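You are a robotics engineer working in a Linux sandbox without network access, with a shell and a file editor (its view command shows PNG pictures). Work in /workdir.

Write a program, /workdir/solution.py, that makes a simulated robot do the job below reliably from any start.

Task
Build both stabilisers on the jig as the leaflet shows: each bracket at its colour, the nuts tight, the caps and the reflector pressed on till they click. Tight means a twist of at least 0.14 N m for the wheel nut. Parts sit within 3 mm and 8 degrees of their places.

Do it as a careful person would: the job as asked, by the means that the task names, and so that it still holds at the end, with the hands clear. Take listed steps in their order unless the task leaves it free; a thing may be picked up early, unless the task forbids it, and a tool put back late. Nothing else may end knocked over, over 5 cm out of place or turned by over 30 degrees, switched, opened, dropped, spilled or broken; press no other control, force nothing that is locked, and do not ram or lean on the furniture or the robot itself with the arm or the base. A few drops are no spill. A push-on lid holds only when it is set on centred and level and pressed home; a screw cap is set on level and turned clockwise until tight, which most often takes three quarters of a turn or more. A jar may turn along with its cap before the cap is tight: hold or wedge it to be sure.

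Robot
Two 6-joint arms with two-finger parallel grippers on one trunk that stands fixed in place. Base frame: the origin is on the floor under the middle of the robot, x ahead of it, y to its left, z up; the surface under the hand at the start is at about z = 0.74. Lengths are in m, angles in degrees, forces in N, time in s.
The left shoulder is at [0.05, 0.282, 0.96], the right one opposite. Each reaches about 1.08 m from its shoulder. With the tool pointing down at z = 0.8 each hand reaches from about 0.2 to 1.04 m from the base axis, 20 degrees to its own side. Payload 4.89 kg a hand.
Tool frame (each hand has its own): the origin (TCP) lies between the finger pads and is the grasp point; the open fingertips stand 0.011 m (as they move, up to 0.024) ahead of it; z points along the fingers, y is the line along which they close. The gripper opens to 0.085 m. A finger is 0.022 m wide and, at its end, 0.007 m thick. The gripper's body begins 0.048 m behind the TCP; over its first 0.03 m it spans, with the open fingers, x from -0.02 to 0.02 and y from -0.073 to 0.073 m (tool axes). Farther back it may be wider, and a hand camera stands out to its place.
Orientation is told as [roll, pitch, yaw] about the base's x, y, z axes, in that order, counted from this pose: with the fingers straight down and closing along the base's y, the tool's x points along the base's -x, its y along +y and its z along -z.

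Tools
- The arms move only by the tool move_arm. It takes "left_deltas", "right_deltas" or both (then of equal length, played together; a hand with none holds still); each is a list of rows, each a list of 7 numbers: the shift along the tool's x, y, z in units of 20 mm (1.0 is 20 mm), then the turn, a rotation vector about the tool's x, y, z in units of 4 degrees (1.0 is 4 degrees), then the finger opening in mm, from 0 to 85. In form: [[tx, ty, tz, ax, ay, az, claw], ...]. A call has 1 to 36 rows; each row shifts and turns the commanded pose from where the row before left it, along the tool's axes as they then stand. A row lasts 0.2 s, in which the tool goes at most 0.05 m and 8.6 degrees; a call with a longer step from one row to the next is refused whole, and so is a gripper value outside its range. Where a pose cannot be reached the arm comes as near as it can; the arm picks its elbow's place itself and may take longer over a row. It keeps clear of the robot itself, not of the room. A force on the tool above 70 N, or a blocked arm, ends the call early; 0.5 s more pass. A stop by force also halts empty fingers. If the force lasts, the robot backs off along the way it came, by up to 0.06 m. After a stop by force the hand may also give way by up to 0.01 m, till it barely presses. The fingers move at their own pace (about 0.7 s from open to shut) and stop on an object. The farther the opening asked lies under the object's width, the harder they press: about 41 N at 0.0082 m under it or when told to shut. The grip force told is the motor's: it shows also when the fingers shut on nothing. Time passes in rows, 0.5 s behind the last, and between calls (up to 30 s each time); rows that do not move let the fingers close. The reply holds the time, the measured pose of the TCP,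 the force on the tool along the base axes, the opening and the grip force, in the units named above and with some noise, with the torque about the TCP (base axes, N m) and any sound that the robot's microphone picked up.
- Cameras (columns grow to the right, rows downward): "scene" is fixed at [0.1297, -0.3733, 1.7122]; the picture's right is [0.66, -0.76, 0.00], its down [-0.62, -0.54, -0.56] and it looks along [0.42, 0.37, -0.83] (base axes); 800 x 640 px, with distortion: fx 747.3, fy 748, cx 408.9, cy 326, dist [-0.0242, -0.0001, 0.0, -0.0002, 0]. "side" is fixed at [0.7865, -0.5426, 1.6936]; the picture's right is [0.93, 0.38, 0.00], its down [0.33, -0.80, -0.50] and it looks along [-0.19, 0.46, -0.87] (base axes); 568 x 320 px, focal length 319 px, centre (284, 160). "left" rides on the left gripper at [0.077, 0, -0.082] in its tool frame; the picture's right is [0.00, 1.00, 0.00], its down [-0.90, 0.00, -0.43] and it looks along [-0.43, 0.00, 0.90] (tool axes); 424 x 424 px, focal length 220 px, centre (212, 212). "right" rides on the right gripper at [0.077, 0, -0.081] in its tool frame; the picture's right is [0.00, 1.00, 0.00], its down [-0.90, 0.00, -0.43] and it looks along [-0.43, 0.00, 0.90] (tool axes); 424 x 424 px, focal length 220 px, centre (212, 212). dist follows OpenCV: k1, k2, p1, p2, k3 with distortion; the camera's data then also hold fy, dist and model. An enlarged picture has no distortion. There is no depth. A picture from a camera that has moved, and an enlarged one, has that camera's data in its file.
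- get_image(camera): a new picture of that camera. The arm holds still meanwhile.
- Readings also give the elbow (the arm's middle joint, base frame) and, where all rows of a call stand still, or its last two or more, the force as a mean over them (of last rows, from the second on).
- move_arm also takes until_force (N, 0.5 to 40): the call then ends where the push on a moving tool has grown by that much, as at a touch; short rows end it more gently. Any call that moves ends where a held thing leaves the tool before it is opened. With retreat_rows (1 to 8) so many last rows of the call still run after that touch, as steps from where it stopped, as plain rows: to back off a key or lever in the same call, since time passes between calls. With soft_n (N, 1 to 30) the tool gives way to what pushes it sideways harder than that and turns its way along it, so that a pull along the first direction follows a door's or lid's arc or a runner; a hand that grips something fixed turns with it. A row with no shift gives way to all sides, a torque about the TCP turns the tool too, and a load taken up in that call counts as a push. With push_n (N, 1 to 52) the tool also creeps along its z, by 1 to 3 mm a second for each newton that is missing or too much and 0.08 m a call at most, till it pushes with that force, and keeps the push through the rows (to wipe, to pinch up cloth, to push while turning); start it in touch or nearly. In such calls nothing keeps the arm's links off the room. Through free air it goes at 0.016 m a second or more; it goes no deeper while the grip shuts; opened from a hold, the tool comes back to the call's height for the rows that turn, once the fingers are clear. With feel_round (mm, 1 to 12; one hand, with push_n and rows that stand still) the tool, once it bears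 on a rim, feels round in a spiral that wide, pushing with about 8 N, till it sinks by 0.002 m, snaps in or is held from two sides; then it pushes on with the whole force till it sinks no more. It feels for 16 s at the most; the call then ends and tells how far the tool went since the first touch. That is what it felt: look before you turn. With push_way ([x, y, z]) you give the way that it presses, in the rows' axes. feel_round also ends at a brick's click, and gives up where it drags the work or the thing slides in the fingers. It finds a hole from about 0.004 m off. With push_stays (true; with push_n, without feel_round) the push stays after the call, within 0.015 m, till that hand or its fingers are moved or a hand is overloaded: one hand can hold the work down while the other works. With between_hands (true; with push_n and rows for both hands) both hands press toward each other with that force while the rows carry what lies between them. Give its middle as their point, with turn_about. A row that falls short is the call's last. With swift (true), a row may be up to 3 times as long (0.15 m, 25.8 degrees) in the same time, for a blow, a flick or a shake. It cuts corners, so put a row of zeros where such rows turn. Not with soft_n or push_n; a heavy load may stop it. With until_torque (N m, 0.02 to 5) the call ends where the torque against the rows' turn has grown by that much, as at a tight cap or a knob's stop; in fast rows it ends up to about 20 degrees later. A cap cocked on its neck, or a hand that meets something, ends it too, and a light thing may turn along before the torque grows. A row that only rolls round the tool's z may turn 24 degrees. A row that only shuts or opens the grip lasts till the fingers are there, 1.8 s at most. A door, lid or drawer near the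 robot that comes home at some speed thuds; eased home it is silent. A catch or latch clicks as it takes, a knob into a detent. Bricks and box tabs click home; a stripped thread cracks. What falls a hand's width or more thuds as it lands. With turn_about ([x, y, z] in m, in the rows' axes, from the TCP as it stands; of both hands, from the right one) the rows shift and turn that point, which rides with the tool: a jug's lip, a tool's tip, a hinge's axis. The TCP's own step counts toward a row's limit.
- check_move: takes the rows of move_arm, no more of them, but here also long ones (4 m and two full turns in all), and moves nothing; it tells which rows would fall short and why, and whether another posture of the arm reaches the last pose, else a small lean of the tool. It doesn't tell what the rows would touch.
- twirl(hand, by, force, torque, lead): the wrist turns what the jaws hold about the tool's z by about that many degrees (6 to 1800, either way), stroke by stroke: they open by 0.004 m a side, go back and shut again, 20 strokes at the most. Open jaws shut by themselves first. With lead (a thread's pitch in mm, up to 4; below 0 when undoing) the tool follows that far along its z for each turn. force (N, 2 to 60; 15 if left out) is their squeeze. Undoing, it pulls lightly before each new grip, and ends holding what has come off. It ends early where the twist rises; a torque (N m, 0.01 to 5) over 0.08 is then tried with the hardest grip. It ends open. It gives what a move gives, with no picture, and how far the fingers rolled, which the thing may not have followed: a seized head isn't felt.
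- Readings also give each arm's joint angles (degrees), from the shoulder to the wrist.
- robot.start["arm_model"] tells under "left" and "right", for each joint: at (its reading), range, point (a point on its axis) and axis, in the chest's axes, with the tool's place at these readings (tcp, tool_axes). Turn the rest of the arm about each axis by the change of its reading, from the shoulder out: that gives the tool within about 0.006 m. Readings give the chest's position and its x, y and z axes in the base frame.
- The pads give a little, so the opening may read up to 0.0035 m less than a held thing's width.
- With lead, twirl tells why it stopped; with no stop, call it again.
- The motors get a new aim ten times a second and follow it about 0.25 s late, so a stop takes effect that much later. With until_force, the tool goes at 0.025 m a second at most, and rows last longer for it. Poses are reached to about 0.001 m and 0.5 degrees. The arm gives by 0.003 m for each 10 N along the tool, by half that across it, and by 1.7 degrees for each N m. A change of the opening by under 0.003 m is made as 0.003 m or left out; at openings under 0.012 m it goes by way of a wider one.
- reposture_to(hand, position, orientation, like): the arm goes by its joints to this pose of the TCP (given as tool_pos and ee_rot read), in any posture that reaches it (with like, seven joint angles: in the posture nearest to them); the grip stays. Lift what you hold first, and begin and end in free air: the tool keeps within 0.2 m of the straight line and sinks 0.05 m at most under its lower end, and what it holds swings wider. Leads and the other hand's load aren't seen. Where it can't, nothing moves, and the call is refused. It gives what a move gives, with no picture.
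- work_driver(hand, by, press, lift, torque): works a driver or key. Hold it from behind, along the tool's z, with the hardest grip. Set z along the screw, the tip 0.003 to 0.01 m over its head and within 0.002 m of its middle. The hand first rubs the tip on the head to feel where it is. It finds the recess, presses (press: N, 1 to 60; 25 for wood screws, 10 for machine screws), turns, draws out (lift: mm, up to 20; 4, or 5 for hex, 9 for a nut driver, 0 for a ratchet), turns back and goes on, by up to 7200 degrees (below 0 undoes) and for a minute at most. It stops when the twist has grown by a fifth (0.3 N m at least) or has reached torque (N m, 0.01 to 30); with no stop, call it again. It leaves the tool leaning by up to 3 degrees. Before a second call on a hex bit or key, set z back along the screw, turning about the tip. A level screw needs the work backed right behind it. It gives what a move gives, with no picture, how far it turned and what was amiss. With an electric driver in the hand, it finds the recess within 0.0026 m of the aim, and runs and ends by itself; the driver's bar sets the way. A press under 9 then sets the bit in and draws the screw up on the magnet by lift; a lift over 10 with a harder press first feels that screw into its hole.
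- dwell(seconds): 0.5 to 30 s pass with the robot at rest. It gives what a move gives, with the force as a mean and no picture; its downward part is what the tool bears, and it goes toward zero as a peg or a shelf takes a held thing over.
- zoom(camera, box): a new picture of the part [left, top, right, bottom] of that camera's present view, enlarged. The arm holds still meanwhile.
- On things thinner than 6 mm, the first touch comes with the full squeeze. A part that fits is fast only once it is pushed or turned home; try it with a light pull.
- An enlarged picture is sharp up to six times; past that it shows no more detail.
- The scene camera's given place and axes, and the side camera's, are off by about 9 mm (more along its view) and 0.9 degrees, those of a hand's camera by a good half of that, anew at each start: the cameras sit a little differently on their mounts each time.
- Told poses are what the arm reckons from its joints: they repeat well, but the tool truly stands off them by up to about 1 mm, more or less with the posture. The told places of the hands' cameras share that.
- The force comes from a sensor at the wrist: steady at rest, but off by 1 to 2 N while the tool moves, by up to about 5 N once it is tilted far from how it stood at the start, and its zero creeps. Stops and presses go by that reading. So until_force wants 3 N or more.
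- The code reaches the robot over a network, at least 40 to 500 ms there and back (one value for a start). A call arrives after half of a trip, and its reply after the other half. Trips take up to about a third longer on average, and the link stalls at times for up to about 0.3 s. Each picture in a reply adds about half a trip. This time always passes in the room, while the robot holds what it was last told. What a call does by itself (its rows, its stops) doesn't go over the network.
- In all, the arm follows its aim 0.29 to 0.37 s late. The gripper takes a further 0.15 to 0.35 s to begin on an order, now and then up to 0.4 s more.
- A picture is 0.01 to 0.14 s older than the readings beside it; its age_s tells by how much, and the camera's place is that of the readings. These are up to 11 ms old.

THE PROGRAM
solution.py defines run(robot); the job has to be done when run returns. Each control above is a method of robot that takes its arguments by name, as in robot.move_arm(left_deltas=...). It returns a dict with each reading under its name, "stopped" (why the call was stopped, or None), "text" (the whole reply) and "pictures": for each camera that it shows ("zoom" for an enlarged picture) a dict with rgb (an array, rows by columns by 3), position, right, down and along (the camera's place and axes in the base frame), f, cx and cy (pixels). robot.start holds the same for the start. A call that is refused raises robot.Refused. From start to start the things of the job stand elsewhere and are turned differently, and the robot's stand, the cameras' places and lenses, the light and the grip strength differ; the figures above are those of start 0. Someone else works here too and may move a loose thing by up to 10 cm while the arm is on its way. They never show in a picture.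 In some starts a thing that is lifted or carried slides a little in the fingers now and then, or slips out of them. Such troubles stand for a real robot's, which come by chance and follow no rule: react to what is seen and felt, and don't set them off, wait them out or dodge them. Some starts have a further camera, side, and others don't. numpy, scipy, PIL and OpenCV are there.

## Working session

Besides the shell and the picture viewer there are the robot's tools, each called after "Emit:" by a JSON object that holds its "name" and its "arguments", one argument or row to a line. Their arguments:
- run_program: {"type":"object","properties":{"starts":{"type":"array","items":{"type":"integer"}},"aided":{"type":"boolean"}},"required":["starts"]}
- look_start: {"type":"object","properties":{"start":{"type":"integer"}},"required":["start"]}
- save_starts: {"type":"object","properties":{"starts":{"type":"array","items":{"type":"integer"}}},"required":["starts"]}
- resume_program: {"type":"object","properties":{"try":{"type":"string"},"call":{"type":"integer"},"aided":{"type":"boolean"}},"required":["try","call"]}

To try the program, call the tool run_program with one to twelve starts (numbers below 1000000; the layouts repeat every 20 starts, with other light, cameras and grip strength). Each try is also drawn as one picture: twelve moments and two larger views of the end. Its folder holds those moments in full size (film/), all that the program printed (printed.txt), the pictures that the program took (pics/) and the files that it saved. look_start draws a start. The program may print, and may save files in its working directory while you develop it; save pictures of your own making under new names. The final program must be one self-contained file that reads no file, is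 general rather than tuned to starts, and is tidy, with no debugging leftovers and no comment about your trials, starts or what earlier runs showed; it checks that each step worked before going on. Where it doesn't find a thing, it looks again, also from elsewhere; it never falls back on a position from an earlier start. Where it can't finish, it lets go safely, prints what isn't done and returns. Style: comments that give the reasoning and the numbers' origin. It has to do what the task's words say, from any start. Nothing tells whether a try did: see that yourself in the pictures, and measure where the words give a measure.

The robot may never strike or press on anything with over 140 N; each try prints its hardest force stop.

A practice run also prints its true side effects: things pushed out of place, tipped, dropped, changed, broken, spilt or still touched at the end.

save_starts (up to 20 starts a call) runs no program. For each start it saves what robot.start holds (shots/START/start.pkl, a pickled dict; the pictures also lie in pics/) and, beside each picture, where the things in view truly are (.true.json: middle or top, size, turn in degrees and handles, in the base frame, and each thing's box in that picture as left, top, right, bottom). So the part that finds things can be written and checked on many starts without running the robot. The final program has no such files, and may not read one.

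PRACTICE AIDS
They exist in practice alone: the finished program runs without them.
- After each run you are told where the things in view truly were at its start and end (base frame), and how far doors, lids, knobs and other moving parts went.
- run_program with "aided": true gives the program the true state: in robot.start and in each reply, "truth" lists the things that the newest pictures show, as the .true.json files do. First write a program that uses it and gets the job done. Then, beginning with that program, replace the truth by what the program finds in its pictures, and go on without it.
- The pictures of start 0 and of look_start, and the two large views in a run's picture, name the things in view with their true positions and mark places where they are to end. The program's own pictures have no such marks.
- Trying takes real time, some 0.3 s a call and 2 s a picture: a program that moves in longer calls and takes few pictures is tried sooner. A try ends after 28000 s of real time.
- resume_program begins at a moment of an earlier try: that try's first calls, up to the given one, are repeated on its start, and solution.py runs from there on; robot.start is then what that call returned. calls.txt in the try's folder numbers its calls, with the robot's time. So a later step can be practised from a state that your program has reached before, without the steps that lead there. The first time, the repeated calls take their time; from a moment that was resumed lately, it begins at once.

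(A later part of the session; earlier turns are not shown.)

```bash
cd /workdir && cat src/d_vision.py src/e_find.py
```

```text
# ------------------------------------------------------------------------------------ fitting models to pictures

class View:
    """A picture with its camera pose (x right, y down, z along) and the gripper as it then stood."""

    def __init__(self, T, f, centre, size, rgb=None):
        self.T, self.told, self.f, self.centre, self.size, self.rgb = T, T, f, centre, size, rgb
        self.screens, self.arm, self._slopes = [], None, {}

    @classmethod
    def of(cls, picture):
        axes = Rotation.from_matrix(np.column_stack([picture["right"], picture["down"], picture["along"]]))
        return cls(pose(1000 * vec(*picture["position"]), axes.as_matrix()), picture["f"],
                   vec(picture["cx"], picture["cy"]), vec(*picture["rgb"].shape[1::-1]), picture["rgb"])

    @property
    def eye(self):
        return self.T[:3, 3]

    def project(self, points):
        """Pixel coordinates as array indices (the told centre counts from the picture's corner)."""
        p = (np.asarray(points) - self.eye) @ self.T[:3, :3]
        return self.f * p[..., :2] / np.maximum(p[..., 2:], 1.0) + self.centre - 0.5

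    def rays(self, pixels):
        xy = (np.asarray(pixels, float) + 0.5 - self.centre) / self.f
        return unit(np.concatenate([xy, np.ones_like(xy[..., :1])], axis=-1) @ self.T[:3, :3].T)

    def at_height(self, pixels, z):
        rays = self.rays(pixels)
        return self.eye + rays * (z - self.eye[2]) / np.minimum(rays[..., 2:], -1e-3)

    def scale(self, point):
        """Pixels per mm at a point."""
        return self.f / max((point - self.eye) @ self.T[:3, 2], 20.0)

    def shows(self, points, screens=(), border=4):
        pixels = self.project(points)
        seen = ((pixels > border) & (pixels < self.size - 1 - border)).all(axis=1)
        for body in (*self.screens, *screens):
            if seen.any():
                seen[seen] = ~body.hides(points[seen], self.eye, -0.5)
        return seen

    def cropped(self, points, margin):
        """The part of the picture around some points, with a margin in mm."""
        pixels, margin = self.project(points), margin * self.scale(points.mean(axis=0)) + 8
        low = np.clip(pixels.min(axis=0) - margin, 0, self.size - 16).astype(int)
        high = np.clip(pixels.max(axis=0) + margin, low + 16, self.size).astype(int)
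        view = View(self.T, self.f, self.centre - low, high - low, self.rgb[low[1]:high[1], low[0]:high[0]])
        view.screens = self.screens
        return view

    def sample(self, image, pixels):
        grid = np.asarray(pixels, np.float32).reshape(-1, 2)
        padded = np.vstack([grid, np.zeros((-len(grid) % 256 or 256, 2), np.float32)]).reshape(-1, 256, 2)
        values = cv2.remap(image, padded, None, cv2.INTER_LINEAR, borderMode=cv2.BORDER_REPLICATE)
        return values.reshape(-1, *image.shape[2:])[:len(grid)].reshape(*np.shape(pixels)[:-1], *image.shape[2:])

    def contrast(self, pixels, normals, blur):
        """Height of the colour step across the normals, in grey levels, less that along them."""
        if blur not in self._slopes:
            rgb = cv2.GaussianBlur(self.rgb.astype(np.float32), (0, 0), blur)
            # Steps in hue count double: wood grain and shadows mostly change the brightness alone.
            mix = np.float32([[1 / 3, 1 / 3, 1 / 3], [0.8, -0.8, 0], [0.4, 0.4, -0.8]])
            image = cv2.transform(rgb, mix) * np.float32(2.5 * np.hypot(blur, 1.0))
            self._slopes[blur] = [cv2.Sobel(image, -1, dx, 1 - dx, scale=1 / 8) for dx in (1, 0)]
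        gx, gy = (self.sample(g, pixels) for g in self._slopes[blur])
        nx, ny = normals[..., :1], normals[..., 1:]
        across, along = np.linalg.norm(gx * nx + gy * ny, axis=-1), np.linalg.norm(gx * ny - gy * nx, axis=-1)
        return np.maximum(across - along, 0)


def visible_edges(body, view, screens=()):
    """Edge samples (body frame) that the view should show."""
    edges = body.shape.edges_from(apply(inv(body.T), view.eye))
    points = apply(body.T, edges[:, :3])
    # An edge that points at the camera has no direction in the picture.
    keep = np.linalg.norm(np.cross(edges[:, 3:] @ body.T[:3, :3].T, unit(points - view.eye)), axis=1) > 0.2
    keep &= view.shows(points, screens) & ~body.hides(points, view.eye)
    return edges[keep]


def drawn(T, edges, view):
    """Base-frame points, pixels and picture normals of edge samples."""
    points = apply(T, edges[:, :3])
    pixels = view.project(points)
    tangents = unit(view.project(points + 0.1 * edges[:, 3:] @ T[:3, :3].T) - pixels)
    return points, pixels, tangents[:, ::-1] * (1, -1)


STEP_CONTRAST = 14.0  # grey levels; wood grain stays under it, the outline of a part is mostly several times that


def nearest_steps(view, pixels, normals, reach):
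    """For each sample, the offset (pixels) of the best colour step within reach and a weight from 0 to 1."""
    blur = 1.0 if reach < 7 else 2.0 if reach < 20 else 4.0
    offsets = np.arange(-np.ceil(reach / blur * 1.5) - 1, np.ceil(reach / blur * 1.5) + 2) * blur / 1.5
    c = view.contrast(pixels[:, None] + offsets[:, None] * normals[:, None], normals[:, None], blur)
    left, mid, right = c[:, :-2], c[:, 1:-1], c[:, 2:]
    weight = np.where((mid > left) & (mid >= right), mid ** 2 / (mid ** 2 + STEP_CONTRAST ** 2), 0)
    rank = weight * mid ** 0.25 * np.exp(-(offsets[1:-1] / reach) ** 2)
    best = np.arange(len(c)), rank.argmax(axis=1)
    fine = 0.5 * (left - right)[best] / np.minimum((left - 2 * mid + right)[best], -1e-6)
    return offsets[1:-1][best[1]] + np.clip(fine, -1, 1) * blur / 1.5, weight[best]


def agreement(body, views, screens=(), slack=0.3):
    """Share of the body's visible edges that the pictures bear out, to `slack` mm or a pixel or so."""
    hits = []
    for view in views:
        _, pixels, normals = drawn(body.T, visible_edges(body, view, screens), view)
        if len(pixels):
            slack_px = max(1.2, slack * view.scale(body.middle))
            offset, weight = nearest_steps(view, pixels, normals, 1.5 * slack_px)
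            hits.append(weight * np.exp(-0.5 * (offset / slack_px) ** 2))
    hits = np.concatenate(hits) if hits else ()
    return float(np.mean(hits)) if len(hits) > 15 else 0.0


def refine(body, views, spread, screens=(), reach=3.0, axes=np.eye(3), prior=None):
    """The body moved so that its edges lie on the colour steps within `reach` mm.

    spread: how far it may be off the prior pose, as three shifts and three turns along `axes`."""
    T, prior = body.T, body.T if prior is None else prior
    spread, middle = np.maximum(np.asarray(spread, float), 1e-3), body.shape.middle
    for span in [r for r in reach * 0.55 ** np.arange(6) if r > 0.7] + [0.6]:
        seen = [(view, visible_edges(body.at(T), view, screens)) for view in views]
        for _ in range(2):
            centre, rows, gaps, weights, slacks = apply(T, middle), [], [], [], []
            for view, edges in seen:
                if len(edges) < 4:
                    continue
                points, pixels, normals = drawn(T, edges, view)
                scale = view.scale(centre)
                span_px = max(span * scale, 2.0)
                offset, weight = nearest_steps(view, pixels, normals, span_px)
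                slope = np.column_stack([((view.project(points + 0.1 * a) - pixels) * normals).sum(axis=1) * 10
                                         for a in np.eye(3)])
                rows.append(np.hstack([slope @ axes, np.radians(np.cross(points - centre, slope)) @ axes]))
                gaps.append(offset)
                # Errors of neighbouring samples go together, so each counts as good to 0.6 mm or 1.5 pixels only.
                weights.append(weight / max(0.6 * scale, 1.5) ** 2)
                slacks.append(np.full(len(offset), 0.3 * span_px))
            if not rows:
                break
            J, gap, weight, slack = np.vstack(rows), *map(np.concatenate, (gaps, weights, slacks))
            off = np.concatenate([(centre - apply(prior, middle)) @ axes, rotvec(T[:3, :3] @ prior[:3, :3].T) @ axes])
            step = np.zeros(6)
            for robust in (3, 2, 1, 1, 1):
                w = weight / (1 + ((gap - J @ step) / (robust * slack)) ** 2) ** 2
                step = np.linalg.solve(J.T * w @ J + np.diag(spread ** -2), J.T * w @ gap - off / spread ** 2)
            T = shifted(turned(T, rot(axes @ step[3:]), centre), axes @ step[:3])
    fitted = body.at(T)
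    fitted.score = agreement(fitted, views, screens)
    return fitted



# ------------------------------------------------------------------------------------ finding things by their colours

COLOURS = ["wood", "pale", "table", "light", "dark", "brass", "pink", "red", "green", "blue"]
RANDOM = np.random.default_rng(0)


def ramp(x, low, high):
    return np.clip((x - low) / (high - low), 0, 1)


def tints(rgb):
    """Logarithms of red over green, of blue over green, and of green."""
    r, g, b = np.moveaxis(np.log(rgb.astype(np.float32) + 4), -1, 0)
    return np.stack([r - g, b - g, g], axis=-1)


def commonest_tint(views):
    """The tint of the table's wood, which is the reference that takes out a camera's colour cast."""
    samples = np.vstack([tints(cv2.blur(view.rgb, (5, 5))[::8, ::8]).reshape(-1, 3) for view in views])
    middle = np.median(samples, axis=0)
    for width in 0.1, 0.05, 0.03, 0.03:
        middle = np.median(samples[apart(samples, middle) < width], axis=0)
    return middle.astype(np.float32)


def colour_evidence(rgb, wood):
    """For each of COLOURS a map from -1 (not that colour) to 1.  The limits lie in the gaps between the
    things' tints: against the wood, grey is at red -0.21 and blue 0.3, the paler boards at red -0.05."""
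    red, blue, bright = np.moveaxis(tints(rgb) - wood, -1, 0)
    bare = np.hypot(red, blue) < 0.08
    if bare.mean() > 0.05:  # each picture has its own exposure
        red, bright = red - np.median(red[bare]), bright - np.median(bright[bare])
    # The boards differ from the table by less than the light does from place to place.
    pale = 0.08 * bright - red
    usual = cv2.blur(pale * bare, (241, 241)) / (cv2.blur(np.float32(bare), (241, 241)) + 0.01)
    pale = ramp(cv2.GaussianBlur(pale - usual, (0, 0), 1.2), -0.03, 0.06)
    hueless = ramp(red, 0.3, 0.15) * ramp(red, -0.45, -0.33) * ramp(blue, 0.55, 0.45) * ramp(blue, -0.32, -0.2)
    grey, wooden = hueless * ramp(blue, 0.04, 0.14), hueless * ramp(np.abs(blue), 0.13, 0.07)
    maps = [wooden, wooden * pale, 1 - wooden * pale, grey * ramp(bright, -0.6, -0.3),
            hueless * ramp(bright, 0.3, -0.1) * ramp(0.5 * (blue - red) - 0.12 * bright, 0.06, 0.14),
            ramp(blue, -0.14, -0.28) * ramp(red, 0.55, 0.4) * ramp(red, -0.25, -0.1),
            ramp(red, 0.05, 0.25) * ramp(blue, 0.45, 0.6), ramp(red, 0.3, 0.55) * ramp(blue, 0.6, 0.45) * ramp(blue, -0.4, -0.25),
            ramp(red, -0.38, -0.6) * ramp(blue, 0.35, 0.2), ramp(red, -0.28, -0.4) * ramp(blue, 0.38, 0.5)]
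    return 2 * np.float32(maps) - 1


# What gives each kind away: a spot of this colour and radius.
SPOTS = {"jig": ("blue", 22), "board": ("pale", 50), "stand": ("pale", 22), "wheel": ("light", 40),
         "green bracket": ("green", 14), "red bracket": ("red", 14), "cap": ("pink", 19), "reflector": ("red", 14),
         "bush": ("brass", 8), "bolt": ("dark", 5), "washer": ("light", 13), "nut": ("light", 9), "spacer": ("dark", 10)}
FIXTURES = ("jig", "leaflet", "board", "stand")  # these stand level on the table
HEX_TURNS = {"bolt": (0, 20, 40), "nut": (0, 20, 40)}  # a hexagon's fit finds its way from 10 degrees off
CELL = 2.0  # mm per cell of a top view


def turned_over(part):
    """The part upside down, with much the same outline."""
    patches = part.shape.paint[0]
    middle = np.average(patches[:, :3], axis=0, weights=np.linalg.norm(patches[:, 3:], axis=1))
    return part.at(turned(part.T, rot(part.T[:3, 1], 180), apply(part.T, middle * (part.kind.endswith("bracket"), 0, 1))))


def fall(body, others):
    """How far a body would sink till it rests; None if it floats, or sticks in something, by over 5 mm."""
    points, drops = body_points(body), np.arange(-5, 5.6, 0.5)
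    gaps = np.array([clearance(points - (0, 0, drop, 0), others, 0.0) for drop in drops])
    drop = drops[gaps > gaps.max() - 0.3].max()
    return drop if drop < 5.1 and gaps.max() > -3 else None


class Search:
    """Pictures of a part of the bench, and what in them is not yet accounted for."""

    def __init__(self, views, low, high, known=()):
        self.views, self.known, self.coarse, self.evidence = views, [], [], []
        self.ceiling = 130 if known else 70  # a part may come to rest on what has been built
        self.confine(low, high)
        for view in views:
            shrink = max(1, round(view.scale(view.at_height(view.size / 2, TABLE))))  # to about a pixel per mm
            width, height = (view.size // shrink).astype(int)
            rgb = cv2.resize(view.rgb[:height * shrink, :width * shrink], (width, height), interpolation=cv2.INTER_AREA)
            self.coarse.append(View(view.T, view.f / shrink, view.centre / shrink, vec(width, height)))
            self.evidence.append(colour_evidence(rgb, view.arm.wood))
            self.evidence[-1][:, [0, -1]] = self.evidence[-1][:, :, [0, -1]] = 0  # all that is out of view lands here
            for body in view.screens:
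                self.evidence[-1][:, self.silhouette(self.coarse[-1], body, body.shape.solids, 3)] = 0
        for body in known:
            self.account_for(body)

    def confine(self, low, high):
        self.low, self.cells = vec(*low[:2], TABLE), tuple(int(n) for n in np.subtract(high, low)[:2] / CELL)

    @staticmethod
    def silhouette(view, body, solids, margin):
        mask = np.zeros(view.size[::-1].astype(int), np.uint8)
        for solid in solids:
            points = solid.corners() if isinstance(solid, Box) else solid.skin_points(max(solid.radius / 4, 2))
            pixels = np.clip(view.project(apply(body.T, points)), -1e4, 1e4)
            cv2.fillConvexPoly(mask, cv2.convexHull(np.round(pixels).astype(np.int32)), 1)
        return cv2.dilate(mask, np.ones((2 * margin + 1, 2 * margin + 1), np.uint8)) > 0

    def account_for(self, body):
        """Its own colours no longer count where it is seen, and what is missing there may be hidden by it."""
        self.known.append(body)
        solids = body.shape.solids
        for view, evidence in zip(self.coarse, self.evidence):
            hidden = self.silhouette(view, body, [s for s in solids if s.colour != "pale"], 0)
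            evidence[:, hidden] = np.maximum(evidence[:, hidden], 0)
            for colour in {s.colour for s in solids} - {None}:
                evidence[COLOURS.index(colour), self.silhouette(view, body, [s for s in solids if s.colour == colour], 1)] = 0
            if body.kind == "leaflet":  # the print has all colours
                evidence[:, self.silhouette(view, body, solids, 3)] = 0

    def from_above(self, colour, height):
        """How many pictures show a colour, less how many don't, on a level over the table; and how many tell."""
        total, telling = np.zeros((2, *self.cells[::-1]), np.float32)
        for view, evidence in zip(self.coarse, self.evidence):
            lens = np.array([[view.f, 0, view.centre[0] - 0.5], [0, view.f, view.centre[1] - 0.5], [0, 0, 1]])
            plane = np.column_stack([CELL * X, CELL * Y, self.low + height * Z - view.eye])
            level = cv2.warpPerspective(evidence[COLOURS.index(colour)], lens @ view.T[:3, :3].T @ plane, self.cells,
                                        flags=cv2.INTER_LINEAR | cv2.WARP_INVERSE_MAP)
            total, telling = total + level, telling + np.abs(level)
        return total, telling

    def wood(self):
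        """A top view of the table's level: 1 where all pictures show wood, -1 where none does, 0 where none tells."""
        total, telling = self.from_above("wood", 0)
        return total / (telling + 0.3)

    def table(self):
        """The corners of the table, as far as it is seen: most rows and columns of wood end there, or sooner."""
        count, labels, stats, _ = cv2.connectedComponentsWithStats(cv2.erode(np.uint8(self.wood() > 0.4), np.ones((7, 7))))
        wood = labels == 1 + stats[1:, cv2.CC_STAT_AREA].argmax()
        ends = [[np.flatnonzero(row)[[0, -1]] for row in rows if row.any()] for rows in (wood, wood.T)]
        low, high = ([np.percentile(np.array(e)[:, i], share) + margin for e in ends] for i, share, margin in ((0, 15, -3), (1, 85, 3)))
        return self.low[:2] + CELL * vec(*low), self.low[:2] + CELL * vec(*high)

    def clutter(self):
        """Boxes, 100 mm high, on whatever else hides the wood."""
        strange = np.uint8(self.wood() < -0.3)
        for body in self.known:
            corners = cv2.convexHull(np.int32((body.outline() - self.low)[:, :2] / CELL))
            cv2.polylines(cv2.fillConvexPoly(strange, corners, 0), [corners], True, 0, round(100 / CELL))
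        strange = cv2.morphologyEx(np.pad(strange[10:-10, 10:-10], 10), cv2.MORPH_OPEN, np.ones((5, 5)))
        return [Body("clutter", pose(self.low), Shape([Box(CELL * vec(x, x + width), CELL * vec(y, y + depth), (0, 100))]))
                for x, y, width, depth, _ in cv2.connectedComponentsWithStats(strange)[2][1:]]

    def leaflet_edges(self):
        """Guesses at the leaflets: their lower edge is where the wood ends along 420 mm, well before the table does."""
        wood, half, strip = self.wood(), round(210 / CELL), round(30 / CELL)
        pattern = np.full((2 * (half + strip), 2 * strip), 0.5, np.float32)
        pattern[strip:-strip, strip:] = -1
        match = cv2.filter2D(wood, -1, pattern / np.abs(pattern).sum(), borderType=cv2.BORDER_CONSTANT)[:, :-3 * strip]
        while match.max() > 0.25:
            row, column = np.unravel_index(match.argmax(), match.shape)
            match[max(row - 2 * half, 0):row + 2 * half] = 0
            yield [(Body("leaflet", flat_pose(*self.low + CELL * vec(column, row + slide, 0), yaw)), 0)
                   for yaw in (0, 5, -5, 10, -10) for slide in (0, 8, -8)]

    def spots(self, kind):
        """Points where the pictures agree on a spot like that of a kind, the clearest first."""
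        (colour, radius), levels = SPOTS[kind], []
        heights = [8] if colour == "pale" else range(8, self.ceiling, 14)
        for height in heights:
            total, telling = self.from_above(colour, height)
            share = ((total + telling) / (2 * telling + 1)) ** 2
            levels.append(cv2.GaussianBlur(share, (0, 0), 0.5 * radius / CELL) - cv2.GaussianBlur(share, (0, 0), 1.6 * radius / CELL))
        levels = np.array(levels)
        while levels.max() > 0.04:
            level, row, column = np.unravel_index(levels.argmax(), levels.shape)
            yield self.low + (CELL * column, CELL * row, heights[level])
            near = round(1.5 * radius / CELL) + 3
            levels[:, max(row - near, 0):row + near, max(column - near, 0):column + near] = 0

    def rate(self, shape, turns, middles, views, every=1):
        """For many poses of a shape: the area seen in the right colours less that in wrong ones, and their sum."""
        patches, colours = shape.paint
        patches, colours = np.float32(patches[::every]), np.array([COLOURS.index(c) for c in colours[::every]])
        turns = np.float32(turns).transpose(0, 2, 1)
        points, normals = np.float32(patches[:, :3] - shape.middle) @ turns + np.float32(middles)[:, None], patches[:, 3:] @ turns
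        right = seen = np.zeros(len(turns))
        for i in views:
            view, evidence = self.coarse[i], self.evidence[i]
            rays = points - np.float32(view.eye)
            local = rays @ np.float32(view.T[:3, :3])
            depth = np.maximum(local[..., 2], 1)
            column, row = (np.clip(view.f * local[..., k] / depth + view.centre[k], 0, view.size[k] - 1).astype(int) for k in (0, 1))
            votes = evidence[colours, row, column] * np.maximum(-np.einsum("ijk,ijk->ij", rays, normals), 0) / depth
            right, seen = right + votes.sum(axis=1), seen + np.abs(votes).sum(axis=1)
        return right, seen

    def climb(self, kind, spot, posture):
        """The pose near a spot that covers the right colours best: many random ones, the better bred on.

        With a posture (a rotation) only its turns about the vertical are tried."""
        shape, views = SHAPES[kind], [i for i, view in enumerate(self.coarse) if view.shows(spot[None], border=-10)[0]]
        count, rounds = round(shape.radius * (8 if posture is not None else 20)) + 100, 20 if posture is not None else 32
        shifting, turning = np.ones(3) - Z * (kind in FIXTURES), Z if posture is not None else np.ones(3)
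        if posture is None:
            turns = Rotation.from_quat(RANDOM.normal(size=(count, 4))).as_matrix()
        else:
            turns = rot(RANDOM.uniform(-1, 1, (count, 1)) * Z, 180) @ posture
        anchors = shape.paint[0][np.array(shape.paint[1]) == SPOTS[kind][0], :3] - shape.middle
        middles = RANDOM.normal(spot, 0.4 * SPOTS[kind][1], (count, 3)) - np.einsum("nij,nj->ni", turns, RANDOM.choice(anchors, count))
        middles[:, 2] = TABLE + shape.middle[2] if kind in FIXTURES else middles[:, 2]
        scores = self.rate(shape, turns, middles, views, 3)[0]
        for stride, kept in zip(np.geomspace(1.5 * np.sqrt(shape.radius), 0.5, rounds), np.geomspace(rounds, 1, rounds).astype(int)):
            best = np.argsort(-scores)[:kept]
            steps = RANDOM.normal(0, stride, (2, 10 * kept, 3)) * RANDOM.random((2, 10 * kept, 1))
            steps[:, ::10] = 0
            turns = rot(steps[0] * turning, 80 / shape.radius) @ np.repeat(turns[best], 10, axis=0)
            middles = steps[1] * shifting + np.repeat(middles[best], 10, axis=0)
            scores = self.rate(shape, turns, middles, views, 3 if kept > 6 else 1)[0]
            best = scores.reshape(kept, 10).argmax(axis=1) + 10 * np.arange(kept)
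            turns, middles, scores = turns[best], middles[best], scores[best]
        return Body(kind, pose(middles[0] - turns[0] @ shape.middle, turns[0]))

    def purity(self, body):
        """From -1 to 1: how far the body, where it is seen, has its own colours."""
        right, seen = self.rate(body.shape, body.T[None, :3, :3], body.middle[None], range(len(self.views)))
        return right[0] / (seen[0] + 0.3 * body.shape.radius ** 2)

    def guesses(self, kind, spot):
        """Rough poses of a thing at a spot, each with the degrees by which it may yet tilt."""
        if kind in FIXTURES:
            body = self.climb(kind, spot, np.eye(3))
            shapes = [body.shape, SHAPES["mirrored board"]] if kind == "board" else [body.shape]
            return [(Body(kind, pose(body.middle, body.T[:3, :3] @ rot(Z, turn)) @ pose(-shape.middle), shape), 0)
                    for shape in shapes for turn in ((0, 180) if kind in ("board", "stand") else [0])]
        askew = self.climb(kind, spot, None)
        if self.purity(askew) < 0.2:
            return []
        upright = self.climb(kind, spot, np.eye(3))
        guesses = [(upright, 0), (askew, 8), (self.climb(kind, spot, rot(X, 90)), 2)]
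        # Colours say little about which way up a part is, how a squat one leans, or how a hexagon is turned.
        guesses += [(turned_over(body), tilt) for body, tilt in guesses if kind not in REVERSIBLE]
        guesses += [(upright.at(turned(upright.T, rot(way(a), 22), upright.middle)), 8) for a in range(0, 360, 60)]
        return [(body.at(body.T @ flat_pose(0, 0, 0, turn)), tilt) for body, tilt in guesses
                for turn in HEX_TURNS.get(kind, [0]) if self.purity(body) > 0.1]

    def best_fit(self, guesses):
        """Of some guesses, the one that rests on something and whose edges fit best; or None."""
        fits, around = [], np.vstack([np.zeros((0, 3)), *(guess.outline() for guess, _ in guesses)])
        views = [view.cropped(around, 15) for view in self.views if view.shows(around, border=0).any()]
        for guess, tilt in guesses:
            if fits and fits[-1][0] > 0.75:
                break
            near = [b for b in self.known if apart(b.middle, guess.middle) < b.shape.radius + guess.shape.radius + 100]
            fixture = guess.kind in FIXTURES
            fit = refine(guess, views, (4, 4, 0 if fixture else 4, tilt, tilt, 8), near, max(3.0, guess.shape.radius / 22))
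            drop = fall(fit, near)
            fit.T = fit.T if fixture or drop is None else shifted(fit.T, -drop * Z)
            # One that rests on nothing known needs a clear fit; a bracket's stand is only found after it.
            merit = fit.score - (0.2 if drop is None and "bracket" not in fit.kind else 0)
            if DEBUG: print('      ', guess.middle, tilt, '%.0f' % angle(guess.axis, Z), fit.middle, 'tilt %.0f edge %.2f pur %.2f' % (angle(fit.axis, Z), fit.score, self.purity(fit)), drop)
            if merit > (0.25 if fixture else SURE) and (fixture or self.purity(fit) > 0.1):
                fits.append((merit - 0.005 * tilt, fit))  # most things stand upright or lie level
        return max(fits, key=lambda entry: entry[0], default=(0, None))[1]

    def usual_places(self, kind):
        """Guesses from what is known so far: a stand under a raised bracket, and the parts on a board's pegs."""
        for body in self.known:
            if kind == "stand" and "bracket" in body.kind and angle(body.axis, Z) < 5:
                yield [(Body(kind, flat_pose(*body.T[:2, 3], TABLE, heading(body.T[:3, 0]))), 0)]
            for x, y, z in BOARD_PLACES.get(kind, []) if body.kind == "board" else []:
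                place = body.T @ flat_pose(x, y * np.sign(body.shape.middle[1]), z)
                yield [(Body(kind, place @ flat_pose(0, 0, 0, turn)), 0) for turn in HEX_TURNS.get(kind, [0])]

    def find(self, kind, count):
        """Up to so many things of a kind, the likeliest; they are then accounted for."""
        found = []
        unexplained = (spot for spot in itertools.islice(self.spots(kind), 2 * count + 8) if all(b.distance(spot) > 8 for b in found))
        leads = itertools.chain(self.usual_places(kind), (self.guesses(kind, spot) for spot in unexplained))
        for guesses in self.leaflet_edges() if kind == "leaflet" else leads:
            body = self.best_fit(guesses)
            if body:
                twins = [b for b in found if np.linalg.norm(b.middle - body.middle) < 0.8 * body.shape.extent[:2].min()]
                found[:] = [b for b in found if b not in twins] + [max([body, *twins], key=lambda b: b.score)]
            if sum(b.score > 0.5 for b in found) >= count:
                break
        found = sorted(found, key=lambda b: -b.score - 0.5 * self.purity(b))[:count]
        for body in found:
            self.account_for(body)
        return found
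DEBUG = False
```

```bash
cd /workdir && cat src/f_arm.py src/g_plan.py
```

```text
# ------------------------------------------------------------------------------------ an arm and its camera

DOWN = np.diag([-1.0, 1.0, -1.0])  # the tool's axes at roll, pitch and yaw 0
ROW_SHIFT, ROW_TURN, MAX_ROWS = 46.0, 8.2, 36  # a row may go 50 mm and 8.6 degrees
STICKING = np.repeat([0.6, 0.3], 3)  # the joints stick: the tool stands about this far off its aim (mm, degrees)


class Trouble(Exception):
    """A step went wrong; it calls for a new look and another go."""


def tool_pose(p, yaw=0.0, z_axis=-Z):
    return pose(p, aligning(-Z, z_axis) @ rot(Z, yaw) @ DOWN)


class Arm:
    def __init__(self, robot, name):
        self.robot, self.name, self.side = robot, name, 1 if name == "left" else -1
        self.heard = ""
        self.read(robot.start)
        self.aim, self.doubt, self.claw = self.T, np.diag(STICKING ** 2) / 4, round(min(self.opening, 85.0))
        self.part, self.in_hand, self.width = None, None, 0.0  # what it holds, its pose in the tool frame, its width
        self.lens = View.of(robot.start["pictures"][name])
        self.mount, self.correction, self.wood = inv(self.T) @ self.lens.told, np.eye(4), None
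        # Link lengths of this six-joint arm, from the joint axes that the robot tells.
        model, chest = robot.start["arm_model"][name], 1000 * vec(*robot.start["chest position"])
        points, axes = 1000 * np.array(model["point"]) + chest, np.array(model["axis"])
        tcp = 1000 * vec(*model["tcp"]) + chest
        self.shoulder, self.roll_limit = points[0], model["range"][6][1]
        self.hand_length = np.linalg.norm(np.cross(points[5] - tcp, axes[5]))
        wrist = tcp - self.hand_length * self.T[:3, 2]
        self.offset = (wrist - self.shoulder) @ axes[1]
        self.knuckle = np.linalg.norm(np.cross(wrist - points[4], axes[4]))
        self.span = sum(np.linalg.norm(np.cross(points[j] - points[i], axes[1])) for i, j in ((1, 3), (3, 4)))

    def read(self, reply):
        roll_pitch_yaw = Rotation.from_euler("xyz", reply[f"{self.name}_ee_rot"], degrees=True)
        self.T = pose(1000 * vec(*reply[f"{self.name}_tool_pos"]), roll_pitch_yaw.as_matrix() @ DOWN)
        self.force, self.squeeze = vec(*reply[f"{self.name}_wrist_force"]), reply[f"{self.name}_finger_force"]
        self.opening, self.reply = 1000 * reply[f"{self.name}_grip_width"], reply
        self.heard += str(reply.get("heard", ""))

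    # Kinematics

    def bearing(self, wrist):
        """Heading of the plane in which the arm bends."""
        d = wrist - self.shoulder
        return heading(d) - np.degrees(np.arcsin(np.clip(self.offset / np.hypot(d[0], d[1]), -1, 1)))

    def joints(self, T):
        """For a tool pose: the wrist's middle, the fifth axis, and the axis about which the arm bends."""
        wrist = T[:3, 3] - self.hand_length * T[:3, 2]
        across = way(self.bearing(wrist) + 90)
        return wrist, unit(np.cross(T[:3, 2], across)), across

    def posture(self, T):
        """For a tool pose: mm of reach to spare, and how far the hand is rolled from its middle position."""
        wrist, fifth, across = self.joints(T)
        stretch = np.linalg.norm(np.cross(wrist - self.knuckle * fifth - self.shoulder, across))
        return min(self.span - stretch, stretch - 190), np.degrees(np.arctan2(-fifth @ T[:3, 1], -fifth @ T[:3, 0]))

    def reaches(self, T, spare=3.0):
        left, roll = self.posture(T)
        return left > spare and abs(roll) < self.roll_limit - 5

    def strain(self, T):
        """Cost of a pose: a stretched arm is less exact, and a long roll takes time."""
        left, roll = self.posture(T)
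        return (roll / 140) ** 2 + max(0, 1 - left / 50)

    def drawn_in(self, T):
        """The pose, pulled towards the shoulder as far as it takes to reach it."""
        for _ in range(40):
            if self.posture(T)[0] > 6 or apart(T[:3, 3], self.shoulder) < 500:
                break
            T = shifted(T, 8 * way(heading(self.shoulder - T[:3, 3])))
        return T

    def links(self, T):
        """Balls (x, y, z, radius) that hold the wrist joints; the forearm only rises from there."""
        wrist, fifth, across = self.joints(T)
        knuckle = wrist - self.knuckle * fifth
        return np.insert([wrist + 25 * fifth, wrist, knuckle, knuckle - self.offset * across], 3, 62, axis=1)

    def between(self, A, B, step=ROW_SHIFT):
        """Poses one row apart from A to B.  The hand turns the way that the last joint allows."""
        ends = []
        for T in (A, B):
            lean = aligning(-Z, T[:3, 2])
            expected = self.bearing(T[:3, 3] - self.hand_length * T[:3, 2]) + self.posture(T)[1]
            ends.append([*T[:3, 3], *rotvec(lean), expected + wrap(heading(lean.T @ T[:3, 1]) - 90 - expected)])
        count = max(1, int(np.ceil(np.linalg.norm(B[:3, 3] - A[:3, 3]) / step)))
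        while True:
            poses = [pose(e[:3], rot(e[3:6]) @ rot(Z, e[6]) @ DOWN) for e in np.linspace(*ends, count + 1)]
            turn = max(np.linalg.norm(rotvec(a[:3, :3].T @ b[:3, :3])) for a, b in zip(poses, poses[1:]))
            if turn <= ROW_TURN:
                return poses[1:]
            count = max(count + 1, int(count * min(turn / ROW_TURN, 10)))

    # Motion

    def play(self, poses, claw=None, **options):
        """Run through poses, one row each.  Returns why the arm was stopped, or None."""
        self.claw = self.claw if claw is None else float(np.clip(claw, 0, 85))
        for first in range(0, len(poses), MAX_ROWS):
            rows, before = [], self.aim
            for T in poses[first:first + MAX_ROWS]:
                step, self.aim = inv(self.aim) @ T, T
                rows.append([*map(float, step[:3, 3] / 20), *map(float, rotvec(step[:3, :3]) / 4), self.claw])
            try:
                self.read(self.robot.move_arm(**{f"{self.name}_deltas": rows}, **options))
            except self.robot.Refused as refusal:
                self.aim = before
                raise Trouble(f"a move was refused: {refusal}")
            self.track(before, cut_short=self.reply["stopped"] or "push_n" in options)
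            if self.part and self.dropped():
                raise Trouble(f"the {self.part.kind} slipped out of the fingers")
            if self.reply["stopped"]:
                break
        return self.reply["stopped"]

    def track(self, before, cut_short):
        """Follow the commanded pose, from which rows count but which is not told, with a Kalman filter.

        A third of a degree of doubt about its turn makes 3 mm over half a metre."""
        spread, shift = np.eye(6), self.aim[:3, 3] - before[:3, 3]
        spread[:3, 3:] = np.radians(np.cross(np.eye(3), shift).T)
        doubt = spread @ self.doubt @ spread.T + np.diag(STICKING / 10) ** 2
        miss = np.concatenate([self.T[:3, 3] - self.aim[:3, 3], rotvec(self.T[:3, :3] @ self.aim[:3, :3].T)])
        if np.linalg.norm(miss[3:]) > 2 or np.linalg.norm(miss[:3]) > 6 and not cut_short:
            doubt += 1e4 * np.eye(6)
        elif cut_short:  # it then lies somewhere along the way
            doubt[:3, :3] += 1e4 * np.outer(unit(miss[:3]), unit(miss[:3])) + 0.1 * np.eye(3)
        gain = doubt @ np.linalg.inv(doubt + np.diag(STICKING * max(1, np.linalg.norm(self.force) / 3)) ** 2)
        self.doubt, miss = doubt - gain @ doubt, gain @ miss
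        self.aim = pose(self.aim[:3, 3] + miss[:3], rot(miss[3:]) @ self.aim[:3, :3])

    def twirl(self, **options):
        self.read(self.robot.twirl(hand=self.name, **options))
        self.aim, self.doubt, self.claw = self.T, np.diag(STICKING ** 2), self.opening

    def clicked(self):
        """Whether a part has been heard to snap home, and not to pop off since."""
        return max(self.heard.rfind("snap"), self.heard.rfind("click")) > self.heard.rfind("pop")

    def dropped(self):
        return self.opening < self.width - 3.5 or self.squeeze < 5

    def move(self, T, step=ROW_SHIFT, claw=None, **options):
        return self.play(self.between(self.aim, T, step), claw, **options)

    def feel(self, legs, force=5.0):
        """Go along legs of (shift, mm per row) until a touch.  A stop acts 0.25 s late, hence the short rows."""
        poses = [self.aim]
        for shift, step in legs:
            poses += self.between(poses[-1], shifted(poses[-1], shift), step)
        return self.play(poses[1:], until_force=force)

    def settle(self, T, within=0.2):
        """Bring the tool, as read, onto a pose: the joints stick, so the aim has to lead them a little."""
        for _ in range(3):
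            miss = T[:3, 3] - self.T[:3, 3]
            if np.hypot(miss[0], miss[1]) < within:
                break
            self.play([shifted(self.aim, np.clip(miss, -1.5, 1.5))], until_force=8)

    def grip(self, claw):
        self.play([self.aim], claw)

    # Pictures

    def fingers(self, T):
        return Body("gripper", T, gripper_shape(round(self.opening), whole=False))

    def load(self, T):
        """What the hand holds, if anything, with the tool at T."""
        return [self.part.at(T @ self.in_hand)] if self.part else []

    def preview(self, T):
        """The view that the camera would have with the tool at T."""
        view = View(T @ self.mount @ self.correction, self.lens.f, self.lens.centre, self.lens.size)
        view.screens = [self.fingers(T), *self.load(T)]
        return view

    def zoom(self, box):
        view = View.of(self.robot.zoom(camera=self.name, box=[float(b) for b in box])["pictures"]["zoom"])
        self.T = view.told @ inv(self.mount)  # newer than the last reading, after which the arm still settled
        view.T, view.screens, view.arm = view.told @ self.correction, [self.fingers(self.T), *self.load(self.T)], self
        return view

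    def picture(self, points=None, margin=0.0):
        """A picture of everything in view, or enlarged (six times at most) to show points with a margin in mm."""
        view, size = self.preview(self.T), self.lens.size
        if points is None:
            return self.zoom([0, 0, *size])
        pixels = view.project(points)
        half = np.ptp(pixels, axis=0).max() / 2 + margin * view.scale(points.mean(axis=0))
        half = np.clip(half, size.min() / 12, size.min() / 2)
        middle = np.clip((pixels.min(axis=0) + pixels.max(axis=0)) / 2, half, size - half)
        return self.zoom(np.clip([*(middle - half), *(middle + half)], 0, np.tile(size, 2)))

    def panorama(self):
        """The two thirds of the view that the fingers leave free, put together from six threefold enlargements."""
        whole, (width, height) = self.picture(), self.lens.size.astype(int)
        rgb = cv2.resize(whole.rgb, None, fx=3, fy=3)[:2 * height]
        for row, column in itertools.product(range(2), range(3)):
            tile = self.zoom(vec(column * width, row * height, (column + 1) * width, (row + 1) * height) / 3).rgb
            place = rgb[row * height:(row + 1) * height, column * width:(column + 1) * width]
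            place[:] = np.clip(tile * (place.mean(axis=(0, 1)) / tile.mean(axis=(0, 1))), 0, 255)  # each has its own exposure
        view = View(whole.T, 3 * whole.f, 3 * whole.centre, vec(3 * width, 2 * height), rgb)
        view.told, view.screens, view.arm = whole.told, whole.screens, self
        return view

    def find_pads(self):
        """Pose of the wide open pads in the camera's frame.  The camera may be 15 mm off its told place."""
        pads, fits = Body("pads", self.T), []
        views = [self.picture(apply(self.T, PAD_EDGES[side * PAD_EDGES[:, 1] > 0, :3]), 14) for side in (1, -1)]
        for view in views:
            view.T, view.screens = view.told, []
        for guess in itertools.product(range(-12, 13, 4), range(-8, 9, 4), range(-15, 16, 6)):
            fits.append(pads.at(self.T @ pose(guess)))
        fits = sorted(fits, key=lambda body: -agreement(body, views, slack=1.2))[:12]
        best = max((refine(body, views, (6, 6, 6, 0.4, 0.4, 0.4), prior=self.T) for body in fits), key=lambda body: body.score)
        if best.score < 0.5:
            raise Trouble("can't make out the finger pads")
        return inv(views[0].told) @ best.T


def matched_rays(views):
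    """For pairs of views, the rays (camera axes) to bits of texture that both show."""
    sift, features, pairs = cv2.SIFT_create(1500, contrastThreshold=0.012), [], []
    for view in views:
        keys, descriptors = sift.detectAndCompute(cv2.cvtColor(view.rgb, cv2.COLOR_RGB2GRAY), None)
        features.append((np.array([k.pt for k in keys]) - 0.25, descriptors))  # SIFT's doubling shifts by 1/4 pixel
    for i, j in itertools.combinations(range(len(views)), 2):
        a, b, (pa, da), (pb, db) = views[i], views[j], features[i], features[j]
        if min(len(pa), len(pb)) > 10 and 20 < np.linalg.norm(a.eye - b.eye) < 350:
            matches = [m for m, other in cv2.BFMatcher().knnMatch(da, db, k=2) if m.distance < 0.75 * other.distance]
            ra, rb = a.rays(pa[[m.queryIdx for m in matches]]), b.rays(pb[[m.trainIdx for m in matches]])
            # Rays that miss widely are wrong matches, and parallel ones lie on the fingers.
            normals = np.cross(ra, rb)
            keep = (np.abs(normals @ unit(b.eye - a.eye)) < 0.025) & (np.linalg.norm(normals, axis=1) > 0.1)
            pairs.append((i, ra[keep] @ a.T[:3, :3], j, rb[keep] @ b.T[:3, :3]))
    return pairs


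def calibrate(arms, pads, views):
    """Find how each hand's camera sits off its told place.

    The pads fix its position.  Its turn follows from this: rays to the same bit of texture must meet,
    and most meet on the table.  Each picture may be off by a little more, as the told poses are."""
    pairs = matched_rays(views)

    def placed(turns):
        turns = turns.reshape(-1, 3)
        corrections = {arm: pose(inv(arm.mount)[:3, 3] - rot(t) @ seen[:3, 3], rot(t)) for arm, seen, t in zip(arms, pads, turns)}
        return corrections, [view.told @ corrections[view.arm] @ pose(R=rot(t)) for view, t in zip(views, turns[len(arms):])]

    def misses(turns):
        """In mm on the table: across the line between the cameras, and along it."""
        poses, out = placed(turns)[1], []
        for i, ra, j, rb in pairs:
            (A, ra), (B, rb) = ((T[:3, 3], rays @ T[:3, :3].T) for T, rays in ((poses[i], ra), (poses[j], rb)))
            landed = [eye + rays * (TABLE - eye[2]) / rays[:, 2:] for eye, rays in ((A, ra), (B, rb))]
            out.append(np.column_stack([400 * np.cross(ra, rb) @ unit(B - A), (landed[0] - landed[1]) @ unit(B - A)]))
        return np.vstack(out)

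    turns, stiffness = np.zeros(3 * (len(arms) + len(views))), np.repeat([0.3] * len(arms) + [12.0] * len(views), 3)
    for slack, on_table in (2.0, 0), (0.6, 0), (0.6, 2.5), (0.4, 1.5):
        for _ in range(3):
            miss = misses(turns)
            weight = ((np.abs(miss) < (np.inf, on_table)) / (1 + (miss / slack) ** 2) ** 2).ravel()
            J = np.array([(misses(turns + 1e-3 * e) - miss).ravel() * 1e3 for e in np.eye(len(turns))])
            turns = turns - np.linalg.solve(J * weight @ J.T + np.diag(stiffness ** 2), J * weight @ miss.ravel() + stiffness ** 2 * turns)
    corrections, poses = placed(turns)
    for view, T in zip(views, poses):
        view.T, view.arm.correction = T, corrections[view.arm]


# ------------------------------------------------------------------------------------ keeping clear, and ways to hold a part

@functools.lru_cache(None)
def gripper_points(opening):
    """Rows of x, y, z on the gripper and the gap to keep there: wider where the samples are coarser."""
    steps_and_gaps = [(2.5, 0)] * 2 + [(4, 0)] * 2 + [(7, 2)] * 6 + [(12, 7)] * 5
    return np.vstack([np.insert(solid.skin_points(step), 3, gap, axis=1)
                      for solid, (step, gap) in zip(gripper_shape(opening).solids, steps_and_gaps)])


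def hand_points(arm, T, opening):
    points = gripper_points(round(opening))
    return np.vstack([np.column_stack([apply(T, points[:, :3]), points[:, 3]]), arm.links(T)])


def body_points(body):
    return np.insert(apply(body.T, body.shape.skin), 3, 0, axis=1)


def clearance(points, bodies, enough):
    """The least gap between points and bodies or the table, exact up to `enough`."""
    least = (points[:, 2] - points[:, 3]).min() - TABLE
    for body in bodies:
        near = points[np.linalg.norm(points[:, :3] - body.middle, axis=1) < body.shape.radius + enough + points[:, 3]]
        if len(near):
            local = apply(inv(body.T), near[:, :3])
            keep = (np.abs(local - body.shape.middle) < body.shape.extent / 2 + enough + near[:, 3:]).all(axis=1)
            if keep.any():
                least = min(least, *((s.distance(local[keep]) - near[keep, 3]).min() for s in body.shape.solids))
    return min(least, enough)


def crowding(points, up, bodies):
    """Cost of bringing points down along `up` to where they are, or None if they would touch.

    They may end just over what is under them, as the way down is guarded by force."""
    if clearance(points, bodies, 0.3) < 0.3:
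        return None
    least = 3.0
    for rise in (3, 9, 20, 40):
        least = min(least, clearance(points + vec(*(rise * up), 0), bodies, 3.0))
        if least < 0.5:
            return None
    return 0.5 * (3 - least) ** 2


# A place to pinch a part: the width there, the ends of the line of contact, the point to aim at, the
# ways in which the fingers may close, and how far the fingertips pass that point, best first.
Pinch = namedtuple("Pinch", "width ends point closings depths")
# A tool pose for a pinch, with the way back up from it.
Hold = namedtuple("Hold", "cost T width up")


def round_pinch(width, z0, z1, z, depths, step=15):
    return Pinch(width, (z0 * Z, z1 * Z), z * Z, [way(a) for a in range(30, 390, step)], depths)


def bracket_pinches():
    ends = apply(SLOPE, [(0, 0, -2), (56, 0, -2)])
    points, normal = [ends[0] + share * (ends[1] - ends[0]) for share in (0.52, 0.4, 0.7)], SLOPE[:3, 2]
    by_faces = Pinch(PLATE, (points[0] - 13 * Y, points[0] + 13 * Y), points[0], [normal, -normal], (8, 4))  # when on its side
    return [Pinch(26, ends, point, [Y, -Y], (13, 9, 6)) for point in points] + [by_faces]


PINCHES = {
    "bolt": [round_pinch(9.8, 8, 68, 52, (10, 4.5, 3))], "nut": [round_pinch(17, 0, 10, 5, (3.5, 2), step=60)],
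    "spacer": [round_pinch(20, 0, 12, 6, (8.5, 4.5, 3, 1))], "washer": [round_pinch(28, 0, 2, 1, (4, 2.5, 0.7))],
    "bush": [round_pinch(15, 0, 31, 19, (6.3, 4, 0, -4))], "wheel": [round_pinch(32, 22, 30, 26, (3.4, 2.4))],
    "cap": [round_pinch(39, 0, 21, 12, (8, 5, 2))], "reflector": [round_pinch(32, 0, 5, 2.5, (7.5, 6, 4.5, 3))],
    "green bracket": bracket_pinches(), "red bracket": bracket_pinches(),
}
# The turns about its axis that leave a part as it was; any turn does for those not listed.
SYMMETRY = {"bolt": range(0, 360, 60), "green bracket": [0], "red bracket": [0]}


def holds(part):
    """All ways to pinch a part from above, with a cost that grows as the grip gets shallower."""
    for rank, pinch in enumerate(PINCHES[part.kind]):
        centre, contact = apply(part.T, pinch.point), apply(part.T, np.linspace(*pinch.ends, 25))
        length = np.linalg.norm(contact[-1] - contact[0])
        for y in np.array(pinch.closings) @ part.T[:3, :3].T:
            if abs(y[2]) > 0.55:
                continue
            down = unit(y[2] * y - Z)
            side = np.cross(y, down)
            square = np.degrees(np.arctan2(-part.axis @ side, -part.axis @ down))  # the pitch along the part's axis
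            pitches = [p for p in (0, 10, -10, 20, -20, 30, -30, 45, -45) if abs(p - square) > 4]
            for pitch in pitches + ([square] if abs(square) < 50 else []):
                R, p = rot(y, pitch) @ np.column_stack([side, y, down]), np.radians(pitch)
                # A leaning pad gets deeper with its lower corner than with the middle of its end.
                for corner in (0, 0.45, 0.85) if abs(pitch) > 5 else (0, 0.5, -0.5):
                    across = corner * PAD_HALF * np.cos(p) * (1 if pitch >= 0 else -1)
                    for shallow, depth in enumerate(pinch.depths):
                        tip = centre + across * side + (depth - PAD_HALF * abs(np.sin(p))) * down
                        on_pad = (contact - tip) @ R
                        touching = length * np.mean((np.abs(on_pad[:, 0]) < PAD_HALF - 0.5) & (on_pad[:, 2] < -0.2))
                        if touching > min(3.5, 0.6 * length):
                            cost = 0.5 * rank + 0.4 * shallow + abs(corner) + 3 * max(0, 1 - touching / min(length, 12))
                            cost += (pitch / 45) ** 2 + 4 * y[2] ** 2
                            yield Hold(cost, pose(tip - fingertip(pinch.width) * R[:, 2], R), pinch.width, -down)


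REVERSIBLE = ("spacer", "washer", "bush", "nut")  # alike at both ends


def hover(part, hold):
    """The pose from which the fingers go down on a part, their tips 15 mm over it."""
    tips = apply(hold.T, fingertip(hold.width) * Z)
    near = part.outline()[apart(part.outline(), tips) < 45]
    return shifted(hold.T, hold.up * (max(near[:, 2].max() - tips[2], 5) + 15))


Plan = namedtuple("Plan", "cost arm part hold opening")


def plan_pick(part, arms, others, failed, wish, onward):
    """The cheapest way to take a part, or None.  Tool poses like those that have failed cost more.

    wish(in_hand) is a quick cost of the part's pose in the tool frame, onward(arm, in_hand, width) a
    slow one for what comes after the pick; either may be None for impossible."""
    others = [b for b in others if np.linalg.norm(b.middle - part.middle) < b.shape.radius + 450]
    options, best, later = [], None, {}
    for variant in [part, turned_over(part)] if part.kind in REVERSIBLE else [part]:
        for hold in holds(variant):
            wished = wish(inv(hold.T) @ variant.T)
            if wished is not None:
                alike = sum(apart(T[:3, 3], hold.T[:3, 3]) < 15 and abs(T[:3, 1] @ hold.T[:3, 1]) > 0.8 for T in failed)
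                options.append((hold.cost + wished + 1.5 * alike, variant, hold))
    for cost, variant, hold in sorted(options, key=lambda option: option[0]):
        for arm, arm_cost in arms.items():
            total = cost + arm_cost + arm.strain(hold.T)
            if best and total >= best.cost or not (arm.reaches(hold.T) and arm.reaches(hover(variant, hold), 0)):
                continue
            in_hand = inv(hold.T) @ variant.T
            # Holds that differ only by a turn about a round part's axis end alike.
            key = arm.name, *np.round(in_hand[:3, 2:] if part.kind not in SYMMETRY else in_hand, 1).ravel()
            if key not in later:
                later[key] = onward(arm, in_hand, hold.width)
            if later[key] is None or clearance(hand_points(arm, hold.T, hold.width), others, 0.3) < 0.3:
                continue
            for play, play_cost in ((10, 0), (5, 1)):
                opening = hold.width + play
                crowd = crowding(hand_points(arm, hold.T, opening), hold.up, others)
                if crowd is not None and clearance(hand_points(arm, hold.T, opening), [part], 0.3) >= 0.3:
                    plan = Plan(total + later[key] + crowd + play_cost, arm, variant, hold, opening)
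                    best = plan if not best or plan.cost < best.cost else best
                    if crowd < 1:
                        break
        if best and cost > best.cost:
            break
    return best


def way_up(T):
    """Upwards, as nearly as the plane of the pads allows."""
    return unit(Z - T[2, 1] * T[:3, 1])


RELEASE = 6.0  # the fingers open this much to let go


def plan_place(arm, kind, in_hand, width, seat, rise, others):
    """Cost and tool pose for lowering a held part by `rise` onto a seat, or None."""
    poses = [seat @ flat_pose(0, 0, 0, turn) @ inv(in_hand) for turn in SYMMETRY.get(kind, range(0, 360, 15))]
    best = None
    for cost, T in sorted(((arm.strain(T), T) for T in poses), key=lambda option: option[0]):
        if best and cost >= best[0]:
            break
        if abs(T[2, 1]) < 0.6 and arm.reaches(T) and arm.reaches(shifted(T, rise * Z), 0):
            # A part may be let go 2.5 mm over its seat, where the fingers land on something first.
            crowd = crowding(np.vstack([hand_points(arm, shifted(T, 2.5 * Z), width + play) for play in (0, RELEASE)]), Z, others)
            if crowd is not None and (not best or cost + crowd < best[0]):
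                best = cost + crowd, T
    return best



def plan_rest(arm, kind, in_hand, width, spot, others):
    """Cost and tool pose for setting a held part down at a spot, as nearly upright as the hand can lean; or None."""
    options, shape = [], SHAPES[kind]
    posture = rot(Y, 19) if "bracket" in kind else np.eye(3)  # off its stand a bracket rests on heel and nose
    for yaw in range(0, 360, 30):
        R = rot(Z, yaw) @ posture @ in_hand[:3, :3].T
        lean, back = angle(R[:, 2], -Z), rotvec(aligning(R[:, 2], -Z))
        for left in sorted({max(lean - allowed, 0) for allowed in (55, 45, 37, 28, 15, 0)}):
            part = Body(kind, pose(R=rot(unit(back), left) @ R) @ in_hand, shape)
            lowest = apply(part.T, shape.skin)[:, 2].min()
            T = shifted(part.T, vec(*(spot - part.middle)[:2], TABLE - lowest)) @ inv(in_hand)
            options.append((left / 8 + arm.strain(T), T))
    for cost, T in sorted(options, key=lambda option: option[0]):
        if arm.reaches(T) and arm.reaches(shifted(T, 30 * Z), 0):
            if crowding(hand_points(arm, shifted(T, 0.5 * Z), width + RELEASE), Z, others) is not None:
                return cost, T
    return None
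```

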